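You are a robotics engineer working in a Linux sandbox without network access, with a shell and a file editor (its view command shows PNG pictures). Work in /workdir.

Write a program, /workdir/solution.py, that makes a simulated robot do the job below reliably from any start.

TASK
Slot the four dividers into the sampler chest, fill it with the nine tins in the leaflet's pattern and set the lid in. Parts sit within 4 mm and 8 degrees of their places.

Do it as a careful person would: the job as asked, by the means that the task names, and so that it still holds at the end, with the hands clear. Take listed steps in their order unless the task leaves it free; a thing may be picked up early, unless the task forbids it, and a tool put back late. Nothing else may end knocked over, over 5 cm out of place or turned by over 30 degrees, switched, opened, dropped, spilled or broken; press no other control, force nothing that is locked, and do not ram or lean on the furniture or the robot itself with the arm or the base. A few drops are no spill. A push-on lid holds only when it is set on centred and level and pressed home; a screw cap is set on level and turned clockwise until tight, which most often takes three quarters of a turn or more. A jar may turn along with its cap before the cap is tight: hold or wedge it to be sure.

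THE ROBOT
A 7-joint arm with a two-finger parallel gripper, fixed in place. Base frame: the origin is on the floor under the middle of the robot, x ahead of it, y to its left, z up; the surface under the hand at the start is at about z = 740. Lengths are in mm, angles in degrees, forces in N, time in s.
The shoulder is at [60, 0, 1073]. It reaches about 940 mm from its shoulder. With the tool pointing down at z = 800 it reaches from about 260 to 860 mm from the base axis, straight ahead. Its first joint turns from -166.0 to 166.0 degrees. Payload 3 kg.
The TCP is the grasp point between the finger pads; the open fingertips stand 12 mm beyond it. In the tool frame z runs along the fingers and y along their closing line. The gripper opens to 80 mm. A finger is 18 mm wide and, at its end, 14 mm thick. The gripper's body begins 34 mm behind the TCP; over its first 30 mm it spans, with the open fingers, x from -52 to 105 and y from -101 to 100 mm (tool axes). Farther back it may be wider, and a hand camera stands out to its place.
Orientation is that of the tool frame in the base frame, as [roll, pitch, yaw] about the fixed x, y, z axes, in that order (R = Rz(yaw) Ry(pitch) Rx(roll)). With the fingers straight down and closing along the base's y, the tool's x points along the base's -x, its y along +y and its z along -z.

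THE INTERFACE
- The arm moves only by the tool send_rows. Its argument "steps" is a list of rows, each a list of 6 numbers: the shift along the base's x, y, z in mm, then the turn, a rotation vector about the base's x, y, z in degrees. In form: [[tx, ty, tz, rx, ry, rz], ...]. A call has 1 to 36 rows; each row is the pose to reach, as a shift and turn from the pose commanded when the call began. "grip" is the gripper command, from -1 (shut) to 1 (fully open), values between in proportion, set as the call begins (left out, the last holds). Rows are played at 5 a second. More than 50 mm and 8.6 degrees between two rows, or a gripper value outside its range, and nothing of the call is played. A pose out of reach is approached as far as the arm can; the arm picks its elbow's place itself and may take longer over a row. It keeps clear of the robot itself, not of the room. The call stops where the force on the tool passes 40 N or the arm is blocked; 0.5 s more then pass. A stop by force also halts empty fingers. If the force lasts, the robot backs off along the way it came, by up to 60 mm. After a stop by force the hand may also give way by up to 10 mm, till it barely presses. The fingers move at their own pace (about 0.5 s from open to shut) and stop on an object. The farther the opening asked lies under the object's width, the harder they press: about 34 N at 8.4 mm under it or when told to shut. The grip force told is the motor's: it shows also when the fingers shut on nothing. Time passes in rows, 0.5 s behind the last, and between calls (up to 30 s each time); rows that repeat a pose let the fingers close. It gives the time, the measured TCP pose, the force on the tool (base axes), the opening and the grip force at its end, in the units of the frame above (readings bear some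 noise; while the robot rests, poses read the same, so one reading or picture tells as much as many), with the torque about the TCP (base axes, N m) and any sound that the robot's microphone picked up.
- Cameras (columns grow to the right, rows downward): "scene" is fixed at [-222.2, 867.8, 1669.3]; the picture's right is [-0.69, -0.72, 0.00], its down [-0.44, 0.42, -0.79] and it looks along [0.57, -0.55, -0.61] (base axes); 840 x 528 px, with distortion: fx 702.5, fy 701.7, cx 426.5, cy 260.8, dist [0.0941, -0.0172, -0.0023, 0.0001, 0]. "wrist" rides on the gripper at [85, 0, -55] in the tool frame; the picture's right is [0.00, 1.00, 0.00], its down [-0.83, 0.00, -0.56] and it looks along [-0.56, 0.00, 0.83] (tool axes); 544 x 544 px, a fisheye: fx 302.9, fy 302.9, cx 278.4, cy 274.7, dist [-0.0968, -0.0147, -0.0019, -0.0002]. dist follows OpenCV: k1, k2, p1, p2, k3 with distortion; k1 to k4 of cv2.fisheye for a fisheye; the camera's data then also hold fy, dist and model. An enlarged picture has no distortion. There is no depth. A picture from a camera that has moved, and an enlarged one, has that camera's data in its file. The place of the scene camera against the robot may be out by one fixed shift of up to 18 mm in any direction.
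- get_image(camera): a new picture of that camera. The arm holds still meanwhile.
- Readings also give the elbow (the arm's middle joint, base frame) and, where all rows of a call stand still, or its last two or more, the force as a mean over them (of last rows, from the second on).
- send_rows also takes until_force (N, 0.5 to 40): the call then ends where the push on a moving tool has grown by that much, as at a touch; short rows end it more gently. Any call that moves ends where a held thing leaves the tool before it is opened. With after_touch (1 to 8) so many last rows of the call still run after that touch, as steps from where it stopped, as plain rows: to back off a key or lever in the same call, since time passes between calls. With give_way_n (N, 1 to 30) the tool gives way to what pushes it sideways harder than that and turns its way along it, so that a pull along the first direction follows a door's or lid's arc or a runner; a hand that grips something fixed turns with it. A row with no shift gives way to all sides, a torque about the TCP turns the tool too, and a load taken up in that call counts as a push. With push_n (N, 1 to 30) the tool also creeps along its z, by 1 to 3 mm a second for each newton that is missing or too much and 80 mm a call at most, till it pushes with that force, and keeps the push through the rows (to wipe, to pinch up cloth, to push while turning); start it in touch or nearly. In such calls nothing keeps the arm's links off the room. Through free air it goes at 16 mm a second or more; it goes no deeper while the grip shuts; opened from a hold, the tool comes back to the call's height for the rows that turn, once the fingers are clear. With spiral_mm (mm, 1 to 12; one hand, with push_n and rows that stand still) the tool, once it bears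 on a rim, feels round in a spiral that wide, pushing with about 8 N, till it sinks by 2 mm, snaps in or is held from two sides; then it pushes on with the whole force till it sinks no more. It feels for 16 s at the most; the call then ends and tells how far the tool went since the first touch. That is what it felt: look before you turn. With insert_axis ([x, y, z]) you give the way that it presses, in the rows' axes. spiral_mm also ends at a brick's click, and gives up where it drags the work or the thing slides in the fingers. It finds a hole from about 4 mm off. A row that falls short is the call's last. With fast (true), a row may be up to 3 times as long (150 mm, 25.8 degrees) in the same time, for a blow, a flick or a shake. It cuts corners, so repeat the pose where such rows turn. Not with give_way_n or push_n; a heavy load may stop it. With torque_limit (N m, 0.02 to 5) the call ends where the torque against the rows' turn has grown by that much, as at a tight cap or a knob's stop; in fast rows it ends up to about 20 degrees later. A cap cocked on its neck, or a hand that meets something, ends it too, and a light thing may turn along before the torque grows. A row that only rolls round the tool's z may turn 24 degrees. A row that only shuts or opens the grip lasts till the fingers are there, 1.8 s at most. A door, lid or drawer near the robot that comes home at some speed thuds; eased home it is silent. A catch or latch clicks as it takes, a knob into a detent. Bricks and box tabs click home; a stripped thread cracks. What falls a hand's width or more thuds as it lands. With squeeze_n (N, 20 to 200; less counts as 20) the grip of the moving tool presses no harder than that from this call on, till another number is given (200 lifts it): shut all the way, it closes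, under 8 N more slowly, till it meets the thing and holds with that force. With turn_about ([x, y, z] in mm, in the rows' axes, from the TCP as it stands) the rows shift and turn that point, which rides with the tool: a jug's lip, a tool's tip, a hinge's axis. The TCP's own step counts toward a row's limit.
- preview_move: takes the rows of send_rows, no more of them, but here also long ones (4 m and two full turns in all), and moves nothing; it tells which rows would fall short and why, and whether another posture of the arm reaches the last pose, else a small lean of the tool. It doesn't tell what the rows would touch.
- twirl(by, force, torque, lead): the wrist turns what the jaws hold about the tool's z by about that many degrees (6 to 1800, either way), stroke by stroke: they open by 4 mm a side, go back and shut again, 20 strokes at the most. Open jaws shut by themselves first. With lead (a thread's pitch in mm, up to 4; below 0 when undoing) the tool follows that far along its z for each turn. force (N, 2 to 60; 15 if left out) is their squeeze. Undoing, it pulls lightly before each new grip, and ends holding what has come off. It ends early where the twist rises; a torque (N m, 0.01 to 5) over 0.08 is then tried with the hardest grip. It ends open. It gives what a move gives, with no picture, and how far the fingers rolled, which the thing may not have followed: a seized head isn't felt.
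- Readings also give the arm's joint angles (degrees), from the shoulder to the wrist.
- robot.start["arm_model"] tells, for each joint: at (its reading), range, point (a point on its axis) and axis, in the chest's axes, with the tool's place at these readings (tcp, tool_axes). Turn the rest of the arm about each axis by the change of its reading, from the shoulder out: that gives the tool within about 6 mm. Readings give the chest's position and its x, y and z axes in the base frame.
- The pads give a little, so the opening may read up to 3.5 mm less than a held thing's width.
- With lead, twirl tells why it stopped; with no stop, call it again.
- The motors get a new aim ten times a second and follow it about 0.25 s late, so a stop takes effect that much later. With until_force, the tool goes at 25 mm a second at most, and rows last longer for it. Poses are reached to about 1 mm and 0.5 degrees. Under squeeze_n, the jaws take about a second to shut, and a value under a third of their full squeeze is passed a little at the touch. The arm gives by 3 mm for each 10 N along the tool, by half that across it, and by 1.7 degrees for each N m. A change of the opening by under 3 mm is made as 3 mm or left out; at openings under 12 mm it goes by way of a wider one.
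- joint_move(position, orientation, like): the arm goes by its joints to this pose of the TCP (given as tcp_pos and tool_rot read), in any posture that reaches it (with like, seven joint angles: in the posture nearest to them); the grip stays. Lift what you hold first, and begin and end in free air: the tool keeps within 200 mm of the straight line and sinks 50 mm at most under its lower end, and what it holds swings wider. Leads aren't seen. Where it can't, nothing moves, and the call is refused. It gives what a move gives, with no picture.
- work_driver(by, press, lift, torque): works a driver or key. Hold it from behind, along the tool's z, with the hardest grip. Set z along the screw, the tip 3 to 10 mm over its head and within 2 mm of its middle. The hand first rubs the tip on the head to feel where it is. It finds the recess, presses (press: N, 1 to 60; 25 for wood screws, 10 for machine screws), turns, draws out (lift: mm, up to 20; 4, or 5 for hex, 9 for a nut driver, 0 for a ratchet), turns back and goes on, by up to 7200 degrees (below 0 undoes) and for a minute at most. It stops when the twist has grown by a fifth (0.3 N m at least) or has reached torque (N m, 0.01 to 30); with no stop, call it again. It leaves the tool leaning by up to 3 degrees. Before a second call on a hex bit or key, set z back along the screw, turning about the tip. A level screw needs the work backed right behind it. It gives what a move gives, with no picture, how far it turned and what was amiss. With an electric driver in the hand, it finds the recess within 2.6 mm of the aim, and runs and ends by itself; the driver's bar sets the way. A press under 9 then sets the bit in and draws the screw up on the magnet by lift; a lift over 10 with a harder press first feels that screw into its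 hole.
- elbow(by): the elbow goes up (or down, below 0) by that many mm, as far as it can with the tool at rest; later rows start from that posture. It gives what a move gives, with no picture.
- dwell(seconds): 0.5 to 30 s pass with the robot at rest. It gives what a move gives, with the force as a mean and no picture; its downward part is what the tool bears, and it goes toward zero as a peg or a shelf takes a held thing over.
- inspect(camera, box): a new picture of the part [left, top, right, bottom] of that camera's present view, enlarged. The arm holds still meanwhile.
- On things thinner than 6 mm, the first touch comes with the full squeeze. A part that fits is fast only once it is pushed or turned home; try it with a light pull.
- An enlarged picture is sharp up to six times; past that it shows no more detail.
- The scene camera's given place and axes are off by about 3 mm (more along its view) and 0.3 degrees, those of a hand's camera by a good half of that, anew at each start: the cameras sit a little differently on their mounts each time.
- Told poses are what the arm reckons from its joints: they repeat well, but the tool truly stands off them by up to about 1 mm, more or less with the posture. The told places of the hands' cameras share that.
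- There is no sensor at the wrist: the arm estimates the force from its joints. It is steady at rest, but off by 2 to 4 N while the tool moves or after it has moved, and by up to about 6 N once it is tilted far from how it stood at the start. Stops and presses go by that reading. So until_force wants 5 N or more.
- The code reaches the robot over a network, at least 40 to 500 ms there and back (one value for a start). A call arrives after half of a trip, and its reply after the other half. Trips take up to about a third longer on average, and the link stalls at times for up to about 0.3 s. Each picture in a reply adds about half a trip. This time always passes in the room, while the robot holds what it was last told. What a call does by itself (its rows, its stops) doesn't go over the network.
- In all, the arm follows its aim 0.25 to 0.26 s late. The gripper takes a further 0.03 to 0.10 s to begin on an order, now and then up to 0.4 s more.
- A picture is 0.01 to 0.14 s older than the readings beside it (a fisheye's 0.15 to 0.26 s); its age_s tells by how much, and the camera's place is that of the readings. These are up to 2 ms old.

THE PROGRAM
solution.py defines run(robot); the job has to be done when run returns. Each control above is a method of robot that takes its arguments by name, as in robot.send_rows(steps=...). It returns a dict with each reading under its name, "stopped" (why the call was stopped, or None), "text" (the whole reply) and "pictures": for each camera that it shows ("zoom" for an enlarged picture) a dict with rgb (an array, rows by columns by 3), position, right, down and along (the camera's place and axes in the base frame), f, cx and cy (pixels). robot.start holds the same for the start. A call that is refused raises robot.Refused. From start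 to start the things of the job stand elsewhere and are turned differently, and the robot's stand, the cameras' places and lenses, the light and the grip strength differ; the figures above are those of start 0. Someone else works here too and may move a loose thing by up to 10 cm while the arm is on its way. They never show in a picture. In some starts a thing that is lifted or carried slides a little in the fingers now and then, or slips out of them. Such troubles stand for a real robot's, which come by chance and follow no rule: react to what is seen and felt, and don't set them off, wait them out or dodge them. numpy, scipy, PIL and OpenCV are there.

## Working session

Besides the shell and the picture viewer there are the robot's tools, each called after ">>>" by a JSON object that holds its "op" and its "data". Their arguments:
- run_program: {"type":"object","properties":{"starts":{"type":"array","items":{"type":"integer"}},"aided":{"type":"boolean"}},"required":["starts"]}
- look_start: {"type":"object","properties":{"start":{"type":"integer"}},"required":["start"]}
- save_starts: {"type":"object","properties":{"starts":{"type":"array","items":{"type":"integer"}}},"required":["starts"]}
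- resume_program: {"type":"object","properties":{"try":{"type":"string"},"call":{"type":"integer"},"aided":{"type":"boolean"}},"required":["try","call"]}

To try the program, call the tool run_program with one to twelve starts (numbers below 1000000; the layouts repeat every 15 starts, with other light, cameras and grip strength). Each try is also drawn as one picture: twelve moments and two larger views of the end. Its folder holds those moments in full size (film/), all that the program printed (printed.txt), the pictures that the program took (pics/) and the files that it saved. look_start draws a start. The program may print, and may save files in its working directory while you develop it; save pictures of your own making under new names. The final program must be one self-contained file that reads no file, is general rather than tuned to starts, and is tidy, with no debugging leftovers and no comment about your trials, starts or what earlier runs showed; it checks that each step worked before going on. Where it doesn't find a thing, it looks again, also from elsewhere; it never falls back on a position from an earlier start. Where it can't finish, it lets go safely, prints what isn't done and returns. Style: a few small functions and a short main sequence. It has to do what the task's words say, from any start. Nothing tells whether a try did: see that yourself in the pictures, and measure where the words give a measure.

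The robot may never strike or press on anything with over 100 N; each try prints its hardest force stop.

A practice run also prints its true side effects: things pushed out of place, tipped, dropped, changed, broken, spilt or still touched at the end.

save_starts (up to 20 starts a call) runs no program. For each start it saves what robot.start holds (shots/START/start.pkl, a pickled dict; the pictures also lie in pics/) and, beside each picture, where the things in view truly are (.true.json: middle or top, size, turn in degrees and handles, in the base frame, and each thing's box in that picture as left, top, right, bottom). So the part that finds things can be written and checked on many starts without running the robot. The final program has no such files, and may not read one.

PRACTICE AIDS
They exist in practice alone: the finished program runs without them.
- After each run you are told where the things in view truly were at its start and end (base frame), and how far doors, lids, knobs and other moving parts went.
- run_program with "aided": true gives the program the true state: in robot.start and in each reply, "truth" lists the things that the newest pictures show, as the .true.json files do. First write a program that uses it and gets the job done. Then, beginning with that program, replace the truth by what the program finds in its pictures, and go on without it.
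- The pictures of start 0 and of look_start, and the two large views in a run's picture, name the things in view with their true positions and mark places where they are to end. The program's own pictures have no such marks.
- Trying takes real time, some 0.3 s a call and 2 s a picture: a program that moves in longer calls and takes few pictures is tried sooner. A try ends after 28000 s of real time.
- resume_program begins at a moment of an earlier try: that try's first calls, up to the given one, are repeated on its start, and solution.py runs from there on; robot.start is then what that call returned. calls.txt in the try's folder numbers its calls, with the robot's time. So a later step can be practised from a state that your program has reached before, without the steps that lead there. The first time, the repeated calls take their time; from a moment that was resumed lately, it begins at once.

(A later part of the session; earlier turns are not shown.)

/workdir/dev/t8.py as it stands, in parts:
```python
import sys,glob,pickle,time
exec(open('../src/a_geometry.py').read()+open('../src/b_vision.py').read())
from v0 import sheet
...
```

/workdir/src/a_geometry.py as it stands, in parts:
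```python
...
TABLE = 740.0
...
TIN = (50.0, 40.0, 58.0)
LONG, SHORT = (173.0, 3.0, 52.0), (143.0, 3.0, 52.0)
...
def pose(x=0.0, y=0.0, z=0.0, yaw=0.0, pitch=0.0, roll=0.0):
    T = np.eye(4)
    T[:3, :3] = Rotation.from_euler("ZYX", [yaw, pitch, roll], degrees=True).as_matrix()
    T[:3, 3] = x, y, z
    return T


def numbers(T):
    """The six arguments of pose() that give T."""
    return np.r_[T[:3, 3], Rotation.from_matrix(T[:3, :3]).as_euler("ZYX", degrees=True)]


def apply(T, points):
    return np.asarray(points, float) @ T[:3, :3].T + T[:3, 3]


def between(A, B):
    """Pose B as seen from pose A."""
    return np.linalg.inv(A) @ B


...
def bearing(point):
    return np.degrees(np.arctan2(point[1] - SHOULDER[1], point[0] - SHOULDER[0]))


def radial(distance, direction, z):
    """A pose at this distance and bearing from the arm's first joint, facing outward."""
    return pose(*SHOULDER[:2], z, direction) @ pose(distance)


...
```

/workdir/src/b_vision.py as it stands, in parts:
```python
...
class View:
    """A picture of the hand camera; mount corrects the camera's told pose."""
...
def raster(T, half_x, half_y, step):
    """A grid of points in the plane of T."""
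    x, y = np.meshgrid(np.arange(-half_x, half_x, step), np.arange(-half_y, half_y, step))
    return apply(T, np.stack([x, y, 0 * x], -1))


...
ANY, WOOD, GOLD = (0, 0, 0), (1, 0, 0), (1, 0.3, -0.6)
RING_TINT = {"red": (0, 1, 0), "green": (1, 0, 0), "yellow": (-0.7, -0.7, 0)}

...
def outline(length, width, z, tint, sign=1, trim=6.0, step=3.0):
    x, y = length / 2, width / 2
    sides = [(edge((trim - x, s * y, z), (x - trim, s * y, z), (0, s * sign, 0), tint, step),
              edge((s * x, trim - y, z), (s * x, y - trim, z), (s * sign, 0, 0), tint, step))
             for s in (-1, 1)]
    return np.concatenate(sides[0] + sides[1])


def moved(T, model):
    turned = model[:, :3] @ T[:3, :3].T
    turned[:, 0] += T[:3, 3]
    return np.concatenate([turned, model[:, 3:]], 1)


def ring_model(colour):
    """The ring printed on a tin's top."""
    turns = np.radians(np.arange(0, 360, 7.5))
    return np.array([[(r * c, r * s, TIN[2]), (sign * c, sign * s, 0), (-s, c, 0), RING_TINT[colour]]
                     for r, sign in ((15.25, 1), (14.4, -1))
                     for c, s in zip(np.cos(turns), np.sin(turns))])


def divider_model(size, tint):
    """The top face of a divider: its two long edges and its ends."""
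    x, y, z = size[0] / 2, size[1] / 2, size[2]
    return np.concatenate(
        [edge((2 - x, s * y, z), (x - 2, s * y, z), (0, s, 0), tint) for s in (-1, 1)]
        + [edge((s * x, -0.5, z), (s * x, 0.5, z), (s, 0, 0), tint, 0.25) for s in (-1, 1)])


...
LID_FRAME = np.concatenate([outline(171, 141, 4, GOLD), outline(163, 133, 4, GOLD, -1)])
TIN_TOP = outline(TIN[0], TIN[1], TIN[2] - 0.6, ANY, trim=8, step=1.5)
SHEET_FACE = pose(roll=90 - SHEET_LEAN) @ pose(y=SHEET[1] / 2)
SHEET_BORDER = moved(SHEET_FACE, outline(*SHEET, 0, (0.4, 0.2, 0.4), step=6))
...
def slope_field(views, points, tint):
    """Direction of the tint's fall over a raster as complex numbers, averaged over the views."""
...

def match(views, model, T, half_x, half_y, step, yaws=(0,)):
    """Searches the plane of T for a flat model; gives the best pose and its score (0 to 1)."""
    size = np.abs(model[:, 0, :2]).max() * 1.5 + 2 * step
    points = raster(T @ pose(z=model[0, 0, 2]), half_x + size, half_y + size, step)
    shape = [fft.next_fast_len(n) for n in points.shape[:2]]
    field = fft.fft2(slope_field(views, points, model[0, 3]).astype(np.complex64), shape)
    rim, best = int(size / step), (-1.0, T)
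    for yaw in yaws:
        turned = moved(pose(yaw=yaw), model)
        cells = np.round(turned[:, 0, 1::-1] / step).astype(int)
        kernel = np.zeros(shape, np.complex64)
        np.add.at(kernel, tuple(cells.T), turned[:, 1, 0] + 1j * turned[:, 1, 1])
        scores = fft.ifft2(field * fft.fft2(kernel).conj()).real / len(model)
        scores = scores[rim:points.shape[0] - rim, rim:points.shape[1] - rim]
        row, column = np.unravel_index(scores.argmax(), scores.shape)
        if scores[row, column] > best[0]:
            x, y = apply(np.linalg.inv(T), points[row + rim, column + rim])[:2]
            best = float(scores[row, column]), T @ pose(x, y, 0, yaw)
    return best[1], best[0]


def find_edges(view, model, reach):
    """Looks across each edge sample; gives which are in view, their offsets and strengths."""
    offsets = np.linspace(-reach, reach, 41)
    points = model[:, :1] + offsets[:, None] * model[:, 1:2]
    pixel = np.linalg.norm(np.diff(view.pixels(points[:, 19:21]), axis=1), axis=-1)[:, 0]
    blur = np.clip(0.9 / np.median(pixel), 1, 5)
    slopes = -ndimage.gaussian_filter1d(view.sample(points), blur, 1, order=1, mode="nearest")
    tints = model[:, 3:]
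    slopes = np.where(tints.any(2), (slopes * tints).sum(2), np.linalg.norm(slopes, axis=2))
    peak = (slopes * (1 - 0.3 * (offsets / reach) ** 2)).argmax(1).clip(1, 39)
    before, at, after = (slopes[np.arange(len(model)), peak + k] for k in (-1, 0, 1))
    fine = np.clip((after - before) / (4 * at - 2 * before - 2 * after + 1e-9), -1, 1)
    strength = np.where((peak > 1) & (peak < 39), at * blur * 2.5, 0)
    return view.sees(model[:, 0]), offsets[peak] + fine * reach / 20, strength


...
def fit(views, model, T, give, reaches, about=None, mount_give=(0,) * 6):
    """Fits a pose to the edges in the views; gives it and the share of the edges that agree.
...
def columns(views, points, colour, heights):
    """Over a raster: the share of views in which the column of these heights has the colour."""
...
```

View /tmp/a.png

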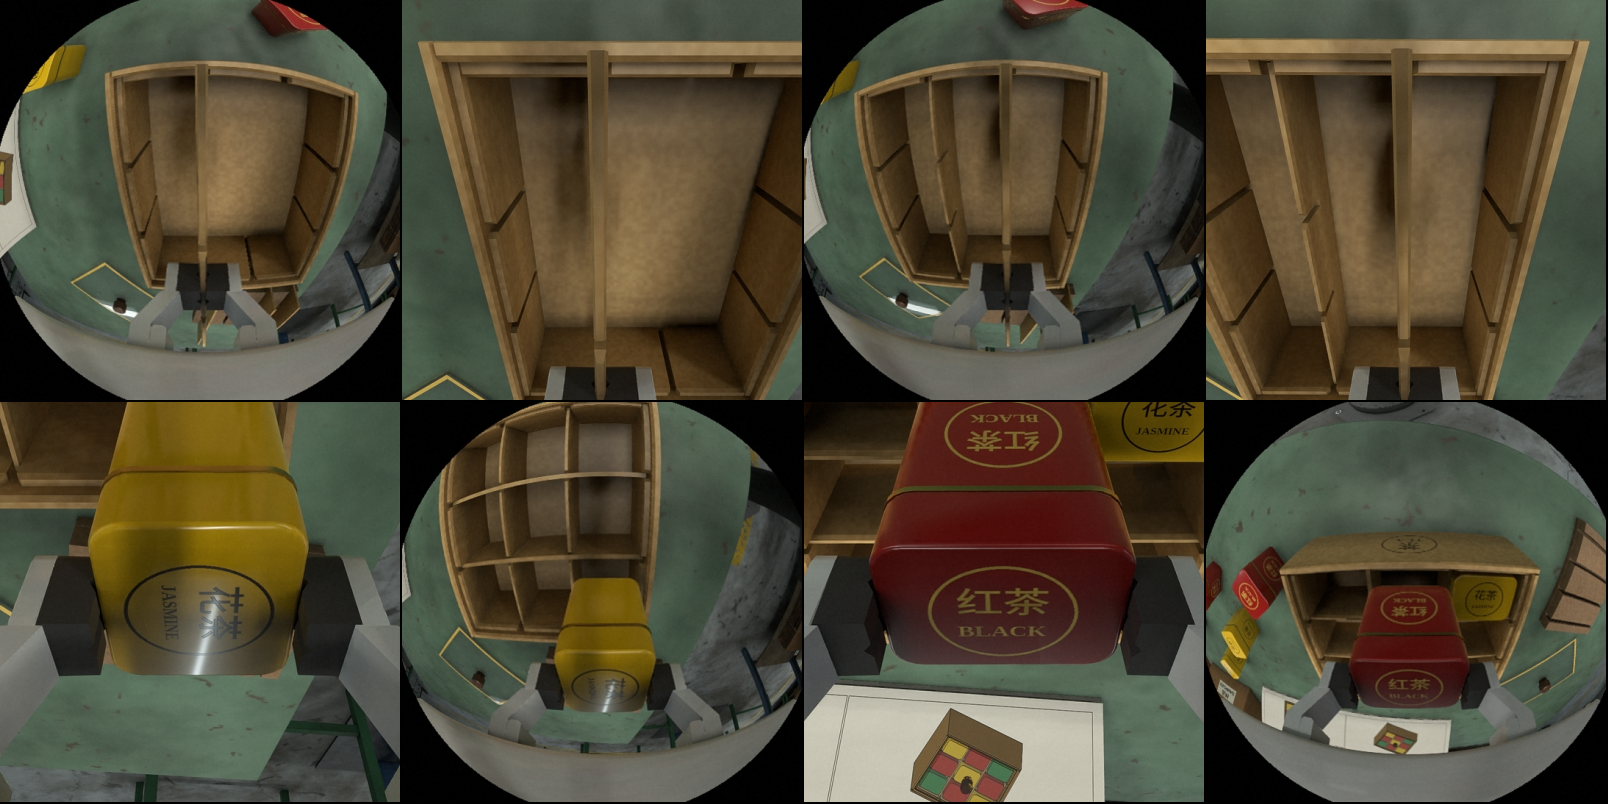

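```bash
cd /workdir; python3 - <<'EOF'
import re
s=open('src/b_vision.py').read()
old=s[s.index('def match('):s.index('def find_edges')]
new='''def match(views, model, T, half_x, half_y, step, yaws=(0,)):
    """Searches the plane of T for a flat model; gives the best pose and its score (0 to 1)."""
    size = np.linalg.norm(model[:, 0, :2], axis=1).max() + 2 * step
    points = raster(T @ pose(z=model[0, 0, 2]), half_x + size, half_y + size, step)
    shape = [fft.next_fast_len(n) for n in points.shape[:2]]
    tints, kinds = np.unique(model[:, 3], axis=0, return_inverse=True)
    fields = fft.fft2(np.complex64([slope_field(views, points, tint) for tint in tints]), shape)
    rim, best = int(size / step), (-1.0, T)
    for yaw in yaws:
        turned = moved(pose(yaw=yaw), model)
        cells = np.round(turned[:, 0, 1::-1] / step).astype(int)
        kernels = np.zeros_like(fields)
        np.add.at(kernels, (kinds.ravel(), *cells.T), turned[:, 1, 0] + 1j * turned[:, 1, 1])
        scores = fft.ifft2((fields * fft.fft2(kernels).conj()).sum(0)).real / len(model)
        scores = scores[rim:points.shape[0] - rim, rim:points.shape[1] - rim]
        row, column = np.unravel_index(scores.argmax(), scores.shape)
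        if scores[row, column] > best[0]:
            x, y = apply(np.linalg.inv(T), points[row + rim, column + rim])[:2]
            best = float(scores[row, column]), T @ pose(x, y, 0, yaw)
    return best[1], best[0]


'''
s=s.replace(old,new)
old=s[s.index('def ring_model'):s.index('def divider_model')]
new='''def tin_model(colour):
    """A tin's top: the ring printed on it, and its outline."""
    turns = np.radians(np.arange(0, 360, 7.5))
    ring = [[(r * c, r * s, TIN[2]), (sign * c, sign * s, 0), (-s, c, 0), RING_TINT[colour]]
            for r, sign in ((15.4, 1), (14.25, -1)) for c, s in zip(np.cos(turns), np.sin(turns))]
    rim = outline(TIN[0], TIN[1], TIN[2] - 1, PAINT_TINT[colour], trim=6, step=1.5)
    return np.concatenate([ring, rim])


'''
s=s.replace(old,new)
s=s.replace('''RING_TINT = {''','''PAINT_TINT = {"red": (1, -1, 0), "green": (-1, 1, 0), "yellow": (1, 0, -1)}
RING_TINT = {''')
s=s.replace('TIN_TOP = outline(TIN[0], TIN[1], TIN[2] - 0.6, ANY, trim=8, step=1.5)\n','')
open('src/b_vision.py','w').write(s)
EOF
cd dev; cat > t9.py <<'EOF'
import sys,glob,pickle,time
exec(open('../src/a_geometry.py').read()+open('../src/b_vision.py').read())
from v0 import sheet
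np.set_printoptions(suppress=True,linewidth=200)
def wrap(a,p=180): return (a+p/2)%p-p/2
def peaks(views, area, colour):
    points = raster(area, 350, 600, 3)
    votes = ndimage.gaussian_filter(columns(views, points, colour, (12, 25, 38, 50)), 3)
    top=(votes == ndimage.maximum_filter(votes, 25)) & (votes > 0.3)
    labels,n=ndimage.label(top)
    return [(points[labels==k].mean(0),votes[labels==k].max()) for k in range(1,n+1)]
for f in sorted(glob.glob('../runs/004*/log.pkl')):
    L=pickle.load(open(f,'rb')); V=[View(l[3],np.eye(4)) for l in L[:3]]
    tr=[t for t in {tuple(t['centre']):t for l in L for t in l[2]}.values() if 'tin' in t['name']]
    F=radial(640,bearing(L[1][1][:3,3]),TABLE); t0=time.time()
    print(f)
    for c in ('red','yellow','green'):
        o=[]
        for p,v in peaks(V,F,c):
            T,s=match(V,tin_model(c),pose(*p),18,18,1,range(0,180,6))
            t=min(tr,key=lambda t:np.hypot(*(T[:2,3]-t['centre'][:2])))
            o.append(f"v{v:.2f} s{s:.2f} p{np.hypot(*(p[:2]-t['centre'][:2])):.0f} d{np.hypot(*(T[:2,3]-t['centre'][:2])):.0f} a{wrap(numbers(T)[3]-t['yaw']):.0f}")
        print('  ',c,' | '.join(o))
    print(time.time()-t0)
EOF
python3 t9.py
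python3 - <<'EOF'
import pickle,glob
for f in sorted(glob.glob('/workdir/shots/*/start.pkl')):
    s=pickle.load(open(f,'rb')); print(f[15:18],s['chest position'],[ (j['point'],j['range']) for j in s['arm_model']['joints']][1::5] if isinstance(s['arm_model'],dict) and 'joints' in s['arm_model'] else str(s['arm_model'])[:300])
EOF
```

```text
../runs/004_start16/log.pkl
   red v0.67 s0.46 p17 d1 a0 | v0.87 s0.53 p7 d1 a8 | v0.97 s0.27 p4 d1 a-8 | v0.84 s0.33 p12 d2 a-11
   yellow v0.98 s0.42 p2 d1 a-1 | v0.66 s0.35 p4 d1 a10
   green v0.82 s0.33 p13 d1 a-5 | v0.52 s0.23 p19 d1 a8
0.6652956008911133
../runs/004_start17/log.pkl
   red v0.95 s0.51 p12 d3 a4 | v0.89 s0.67 p9 d1 a-4 | v0.92 s0.55 p8 d2 a10 | v0.84 s0.45 p11 d1 a11
   yellow v0.57 s0.44 p13 d1 a-12 | v0.96 s0.44 p4 d1 a-16 | v0.36 s0.27 p21 d3 a-89
   green v0.80 s0.43 p18 d1 a13 | v0.58 s0.40 p20 d2 a8
0.6353824138641357
../runs/004_start18/log.pkl
   red v0.85 s0.44 p12 d2 a-3 | v0.86 s0.57 p6 d1 a-5 | v0.89 s0.43 p12 d3 a13 | v0.70 s0.38 p20 d2 a2
   yellow v0.99 s0.37 p3 d4 a-3 | v0.35 s0.27 p22 d8 a8 | v0.97 s0.40 p4 d2 a-1
   green v0.62 s0.45 p16 d2 a5 | v0.76 s0.43 p18 d3 a4
0.6219522953033447
../runs/004_start21/log.pkl
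   red v0.85 s0.61 p12 d1 a-6 | v0.87 s0.62 p12 d2 a-9 | v0.55 s0.48 p11 d2 a-10 | v0.55 s0.44 p14 d2 a3
   yellow v0.98 s0.43 p2 d2 a-90 | v0.98 s0.33 p1 d6 a0
   green v0.50 s0.28 p14 d2 a15 | v0.49 s0.26 p20 d2 a12
0.6168086528778076
../runs/004_start23/log.pkl
   red v0.95 s0.46 p14 d2 a0 | v0.94 s0.48 p7 d1 a1 | v0.83 s0.60 p13 d1 a-9 | v0.90 s0.44 p10 d2 a13
   yellow v0.96 s0.44 p3 d2 a17 | v0.30 s0.18 p22 d18 a-89
   green v0.63 s0.34 p19 d1 a-3 | v0.59 s0.43 p22 d1 a7
0.5991051197052002
../runs/004_start24/log.pkl
   red v0.84 s0.44 p13 d2 a0 | v0.84 s0.46 p6 d1 a4 | v0.74 s0.34 p17 d1 a-5 | v0.88 s0.38 p9 d2 a-1
   yellow v0.97 s0.38 p1 d2 a3 | v0.48 s0.35 p8 d4 a-2
   green v0.41 s0.09 p26 d30 a87 | v0.81 s0.32 p11 d2 a1
0.6154294013977051
../runs/004_start26/log.pkl
   red v0.87 s0.48 p10 d1 a11 | v0.46 s0.38 p19 d2 a-2 | v0.63 s0.35 p15 d2 a-5 | v0.83 s0.42 p9 d1 a3
   yellow v0.84 s0.28 p15 d7 a-1 | v0.97 s0.37 p2 d1 a90 | v0.99 s0.33 p2 d4 a-3
   green v0.92 s0.27 p12 d1 a-13
0.6313166618347168
../runs/004_start28/log.pkl
   red v0.90 s0.59 p11 d2 a1 | v0.56 s0.50 p15 d1 a-2 | v0.81 s0.48 p13 d2 a-3 | v0.86 s0.51 p6 d1 a7
   yellow v0.90 s0.38 p12 d1 a3 | v0.98 s0.45 p3 d1 a-14 | v0.98 s0.40 p2 d0 a-2
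   green v0.81 s0.34 p17 d1 a2 | v0.82 s0.34 p14 d0 a-12
0.6245911121368408
0/s [0.0, -0.0, 1072.9] {'at': [19.84, -35.54, -0.47, 151.15, -0.21, 64.43, 19.59], 'range': [[-164.0, 164.0], [-99.0, 99.0], [-164.0, 164.0], [6.0, 174.0], [-164.0, 164.0], [-33.0, 179.0], [-209.0, 119.0]], 'point': [[60.0, 0.0, 0.0], [60.0, 0.0, 0.0], [-112.8, -62.3, 257.1], [-49.4, -40.2, 305.1], [310.6, 87.5, 213.5], [
1/s [0.1, -0.1, 1073.0] {'at': [69.46, -17.11, 1.2, 147.69, 0.46, 49.42, 70.56], 'range': [[-164.0, 164.0], [-99.0, 99.0], [-164.0, 164.0], [6.0, 174.0], [-164.0, 164.0], [-33.0, 179.0], [-209.0, 119.0]], 'point': [[60.0, 0.0, 0.0], [60.0, 0.0, 0.0], [27.4, -87.1, 302.0], [53.4, -12.6, 326.3], [169.2, 312.7, 139.2], [169.2
10/ [-0.1, 0.0, 1072.8] {'at': [50.12, -0.98, 0.77, 128.49, 0.0, 52.49, 50.9], 'range': [[-164.0, 164.0], [-99.0, 99.0], [-164.0, 164.0], [6.0, 174.0], [-164.0, 164.0], [-33.0, 179.0], [-209.0, 119.0]], 'point': [[60.0, 0.0, 0.0], [60.0, 0.0, 0.0], [56.5, -4.1, 316.0], [108.6, 59.9, 317.4], [332.4, 335.2, 149.0], [332.4, 3
11/ [-0.0, 0.1, 1073.0] {'at': [18.38, -21.1, 2.08, 148.03, 0.93, 53.0, 19.75], 'range': [[-164.0, 164.0], [-99.0, 99.0], [-164.0, 164.0], [6.0, 174.0], [-164.0, 164.0], [-33.0, 179.0], [-209.0, 119.0]], 'point': [[60.0, 0.0, 0.0], [60.0, 0.0, 0.0], [-48.0, -35.9, 294.8], [24.1, -8.8, 324.5], [359.1, 113.0, 159.7], [359.1,
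12/ [-0.0, -0.1, 1073.0] {'at': [78.74, -28.8, 0.12, 142.61, 0.03, 66.22, 78.75], 'range': [[-164.0, 164.0], [-99.0, 99.0], [-164.0, 164.0], [6.0, 174.0], [-164.0, 164.0], [-33.0, 179.0], [-209.0, 119.0]], 'point': [[60.0, 0.0, 0.0], [60.0, 0.0, 0.0], [30.3, -149.3, 276.9], [44.2, -78.3, 316.7], [118.7, 299.0, 237.1], [118.
13/ [0.2, 0.1, 1073.0] {'at': [83.22, -9.31, 28.93, 124.39, 4.99, 63.88, 109.61], 'range': [[-164.0, 164.0], [-99.0, 99.0], [-164.0, 164.0], [6.0, 174.0], [-164.0, 164.0], [-33.0, 179.0], [-209.0, 119.0]], 'point': [[60.0, 0.0, 0.0], [60.0, 0.0, 0.0], [54.0, -50.8, 311.8], [22.7, 24.7, 323.5], [-111.9, 381.1, 228.1], [-11
14/ [0.1, -0.2, 1073.0] {'at': [72.86, -28.77, 0.91, 141.92, 0.47, 66.85, 73.44], 'range': [[-164.0, 164.0], [-99.0, 99.0], [-164.0, 164.0], [6.0, 174.0], [-164.0, 164.0], [-33.0, 179.0], [-209.0, 119.0]], 'point': [[60.0, 0.0, 0.0], [60.0, 0.0, 0.0], [15.2, -145.3, 277.0], [35.2, -75.9, 316.7], [144.3, 293.9, 241.6], [144
2/s [0.0, -0.1, 1073.0] {'at': [78.75, -15.19, 1.32, 136.64, 0.38, 58.59, 79.8], 'range': [[-164.0, 164.0], [-99.0, 99.0], [-164.0, 164.0], [6.0, 174.0], [-164.0, 164.0], [-33.0, 179.0], [-209.0, 119.0]], 'point': [[60.0, 0.0, 0.0], [60.0, 0.0, 0.0], [43.9, -81.2, 305.0], [57.5, -2.8, 326.6], [122.5, 362.1, 196.6], [122.5,
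3/s [0.0, 0.1, 1072.9] {'at': [16.67, -19.34, 0.44, 142.61, 0.17, 56.71, 16.98], 'range': [[-164.0, 164.0], [-99.0, 99.0], [-164.0, 164.0], [6.0, 174.0], [-164.0, 164.0], [-33.0, 179.0], [-209.0, 119.0]], 'point': [[60.0, 0.0, 0.0], [60.0, 0.0, 0.0], [-40.3, -30.0, 298.2], [34.1, -7.1, 325.5], [384.4, 100.2, 183.8], [384.
4/s [-0.0, 0.1, 1073.0] {'at': [73.84, -11.8, 1.32, 131.75, 0.25, 60.11, 75.05], 'range': [[-164.0, 164.0], [-99.0, 99.0], [-164.0, 164.0], [6.0, 174.0], [-164.0, 164.0], [-33.0, 179.0], [-209.0, 119.0]], 'point': [[60.0, 0.0, 0.0], [60.0, 0.0, 0.0], [42.0, -62.1, 309.3], [62.7, 16.0, 326.2], [159.1, 377.2, 205.9], [159.1,
5/s [-0.0, -0.0, 1072.8] {'at': [4.83, -10.23, 0.09, 129.7, 0.0, 60.51, 4.87], 'range': [[-164.0, 164.0], [-99.0, 99.0], [-164.0, 164.0], [6.0, 174.0], [-164.0, 164.0], [-33.0, 179.0], [-209.0, 119.0]], 'point': [[60.0, 0.0, 0.0], [60.0, 0.0, 0.0], [4.1, -4.7, 311.0], [85.0, 2.2, 325.6], [458.5, 34.3, 208.5], [458.5, 34.3, 
6/s [0.1, 0.0, 1072.9] {'at': [-84.52, -12.65, -1.43, 128.16, -0.29, 64.51, -85.7], 'range': [[-164.0, 164.0], [-99.0, 99.0], [-164.0, 164.0], [6.0, 174.0], [-164.0, 164.0], [-33.0, 179.0], [-209.0, 119.0]], 'point': [[60.0, 0.0, 0.0], [60.0, 0.0, 0.0], [53.4, 68.9, 308.3], [59.0, -11.4, 326.4], [86.7, -392.5, 235.5], [86
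7/s [0.1, -0.0, 1073.1] {'at': [63.59, -9.89, 27.03, 137.2, 5.67, 51.71, 86.71], 'range': [[-164.0, 164.0], [-99.0, 99.0], [-164.0, 164.0], [6.0, 174.0], [-164.0, 164.0], [-33.0, 179.0], [-209.0, 119.0]], 'point': [[60.0, 0.0, 0.0], [60.0, 0.0, 0.0], [35.9, -48.6, 311.3], [34.5, 32.9, 323.9], [46.3, 385.3, 150.8], [46.3, 3
8/s [-0.2, 0.1, 1073.1] {'at': [78.24, -11.16, 2.38, 133.48, 0.55, 57.69, 80.31], 'range': [[-164.0, 164.0], [-99.0, 99.0], [-164.0, 164.0], [6.0, 174.0], [-164.0, 164.0], [-33.0, 179.0], [-209.0, 119.0]], 'point': [[60.0, 0.0, 0.0], [60.0, 0.0, 0.0], [47.5, -59.9, 310.0], [60.7, 20.0, 326.0], [122.1, 383.4, 190.3], [122.1
9/s [-0.0, 0.0, 1072.7] {'at': [65.8, -12.45, 0.54, 134.27, 0.13, 58.21, 66.16], 'range': [[-164.0, 164.0], [-99.0, 99.0], [-164.0, 164.0], [6.0, 174.0], [-164.0, 164.0], [-33.0, 179.0], [-209.0, 119.0]], 'point': [[60.0, 0.0, 0.0], [60.0, 0.0, 0.0], [32.1, -62.2, 308.6], [64.4, 11.6, 326.4], [213.1, 350.2, 194.0], [213.1,
```

```bash
cd /workdir/dev; cat > t10.py <<'EOF'
import sys,glob,pickle,time
exec(open('../src/a_geometry.py').read()+open('../src/b_vision.py').read())
from v0 import sheet
np.set_printoptions(suppress=True,linewidth=200)
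M=pose(.39,.36,1.96,-.07,.05,.09)
L=pickle.load(open('../runs/005_start0/log.pkl','rb'))
k=0
for tag in ('held0','held1'):
  for fish in (True,False):
    ls=[l for l in L if l[0]==tag and (l[3].get('model')=='fisheye')==fish]
    for l,size in zip(ls,(LONG,LONG,SHORT,SHORT)):
        H=l[1]; v=View(l[3],M)
        o=[]
        for off in (pose(),pose(2,0,-3,0,3)):
            T,s=fit([v],divider_model(size,ANY),H@off@pose(z=-50),(4,.3,4,.3,4,0),(4,2,1,.6),about=H)
            o.append(f"{numbers(between(H,T)@pose(z=50)).round(2)[:5]} {s:.2f}")
        print(tag,fish,*o)
cols=['yellow','red','green','red','yellow','red','green','red','yellow']
for fish in (True,False):
    ls=[l for l in L if l[0]=='tinheld1' and (l[3].get('model')=='fisheye')==fish]
    for k,(l,c) in enumerate(zip(ls,cols)):
        H=l[1]; v=View(l[3],M); q=pose(yaw=90*(k%2))
        o=[]
        for off in (pose(),pose(2,0,-2,0,3)):
            T,s=fit([v],tin_model(c),H@off@pose(z=-60)@q,(4,.3,4,.3,4,0),(4,2,1),about=H)
            o.append(f"{numbers(between(H,T)@np.linalg.inv(q)@pose(z=60)).round(2)[:5]} {s:.2f}")
        print(c,fish,*o)
EOF
python3 t10.py
```

```text
held0 True [ 0.14 -0.12  0.12  0.14 -0.14] 0.70 [ 0.09 -0.14 -1.44  0.11  1.99] 0.63
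held0 True [ 0.1  -0.19 -0.2   0.02  0.03] 0.70 [ 0.05 -0.15 -1.84  0.07  1.9 ] 0.57
held0 True [-0.11 -0.38  1.12  0.2   0.66] 0.83 [ 0.07 -0.37  1.91  0.21 -0.4 ] 0.81
held0 True [ 0.12 -0.01  2.21  0.26 -1.81] 0.86 [ 0.14 -0.01  2.53  0.27 -2.15] 0.87
held0 False [ 0.06 -0.   -0.81  0.22 -0.09] 0.95 [ 0.04 -0.02 -2.11  0.2   1.44] 0.92
held0 False [ 0.05 -0.05 -1.06  0.14 -0.4 ] 0.97 [ 0.03 -0.08 -2.52  0.11  1.22] 0.97
held0 False [ 0.16 -0.33  0.71  0.18  0.01] 1.00 [-0.11 -0.36 -0.65  0.15  1.7 ] 1.00
held0 False [ 0.08  0.03  0.8   0.24 -0.48] 1.00 [ 0.07  0.03  0.52  0.23 -0.23] 1.00
held1 True [-0.7  -0.22 -6.91  0.06 -4.11] 0.61 [-0.31 -0.34 -8.13  0.28  1.46] 0.48
held1 True [-2.41 -0.51 -7.99  0.42 -5.67] 0.62 [ -2.08  -0.54 -10.82   0.39  -2.76] 0.56
held1 True [-0.33  0.28  1.95  0.28  0.81] 0.91 [ 0.07  0.28  4.8   0.27 -2.62] 0.75
held1 True [-0.48 -0.17  1.49  0.26  0.96] 0.88 [-1.29 -0.21  0.09  0.16  3.9 ] 0.86
held1 False [-0.03 -0.19 -0.9   0.23 -0.13] 0.82 [-0.08 -0.22 -2.78  0.2   1.79] 0.81
held1 False [-1.07 -0.07 -1.5   0.27 -0.34] 0.88 [-1.09 -0.08 -2.93  0.26  0.97] 0.84
held1 False [-0.03  0.29  1.57  0.21  0.29] 1.00 [-0.29  0.27  0.57  0.19  1.7 ] 1.00
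held1 False [-0.05 -0.01  1.2   0.22  0.27] 0.96 [-0.3  -0.01  0.36  0.22  1.52] 0.96
yellow True [ 0.24 -0.3  -0.17 -0.03 -0.12] 0.59 [ 0.48 -0.34 -0.34  0.13 -0.24] 0.62
red True [ 2.61 -0.03 -0.57  0.32  1.32] 0.55 [-0.71 -0.1   0.7   0.4   6.19] 0.44
green True [ 0.35 -0.33 -0.32  1.11 -0.34] 0.66 [ 0.4  -0.33 -0.35  1.15 -0.36] 0.66
red True [ 2.88  0.   -0.93 -0.52  1.26] 0.60 [ 2.75 -0.03 -0.85 -0.57  1.38] 0.57
yellow True [ 0.07 -0.15  0.17  1.83  0.78] 0.60 [ 0.26 -0.13  0.52  0.07  3.11] 0.53
red True [ 2.98 -0.06 -1.54 -0.04  1.24] 0.59 [ 2.98 -0.06 -1.54 -0.03  1.24] 0.59
green True [ 1.16 -0.32 -0.41  0.18 -0.03] 0.56 [ 1.26 -0.33 -0.48  0.36 -0.1 ] 0.54
red True [ 0.77  0.11 -0.32  0.18  2.23] 0.62 [ 0.79  0.11 -0.34  0.18  2.22] 0.62
yellow True [ 0.5  -0.21  0.    2.77  0.26] 0.64 [ 0.47 -0.22  0.03  2.56  0.35] 0.64
yellow False [ 0.04 -0.2  -0.11  0.35 -0.44] 0.73 [ 0.03 -0.2  -0.11  0.37 -0.46] 0.75
red False [0.84 0.05 0.21 0.36 0.02] 0.87 [0.31 0.09 0.02 0.53 5.04] 0.49
green False [ 0.03 -0.11 -0.23  0.07 -0.33] 0.89 [ 0.03 -0.11 -0.23  0.07 -0.33] 0.90
red False [ 0.83 -0.05 -0.12 -0.5   0.04] 0.83 [ 0.12 -0.01 -0.17 -0.39  5.12] 0.46
yellow False [ 0.58 -0.01 -0.07  0.38  0.61] 0.70 [ 0.55 -0.01 -0.04  0.37  0.72] 0.69
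red False [ 1.23 -0.05 -0.67  0.24 -0.08] 0.78 [ 1.24 -0.05 -0.67  0.28 -0.07] 0.78
green False [ 1.08 -0.14 -0.23 -0.02 -0.35] 0.81 [ 1.11 -0.14 -0.23 -0.04 -0.32] 0.81
red False [ 1.05  0.1  -0.54  0.25  1.21] 0.66 [ 1.05  0.1  -0.54  0.25  1.21] 0.66
yellow False [ 0.66 -0.06 -0.04  0.17 -0.38] 0.75 [ 0.66 -0.08 -0.05  0.28 -0.35] 0.75
```

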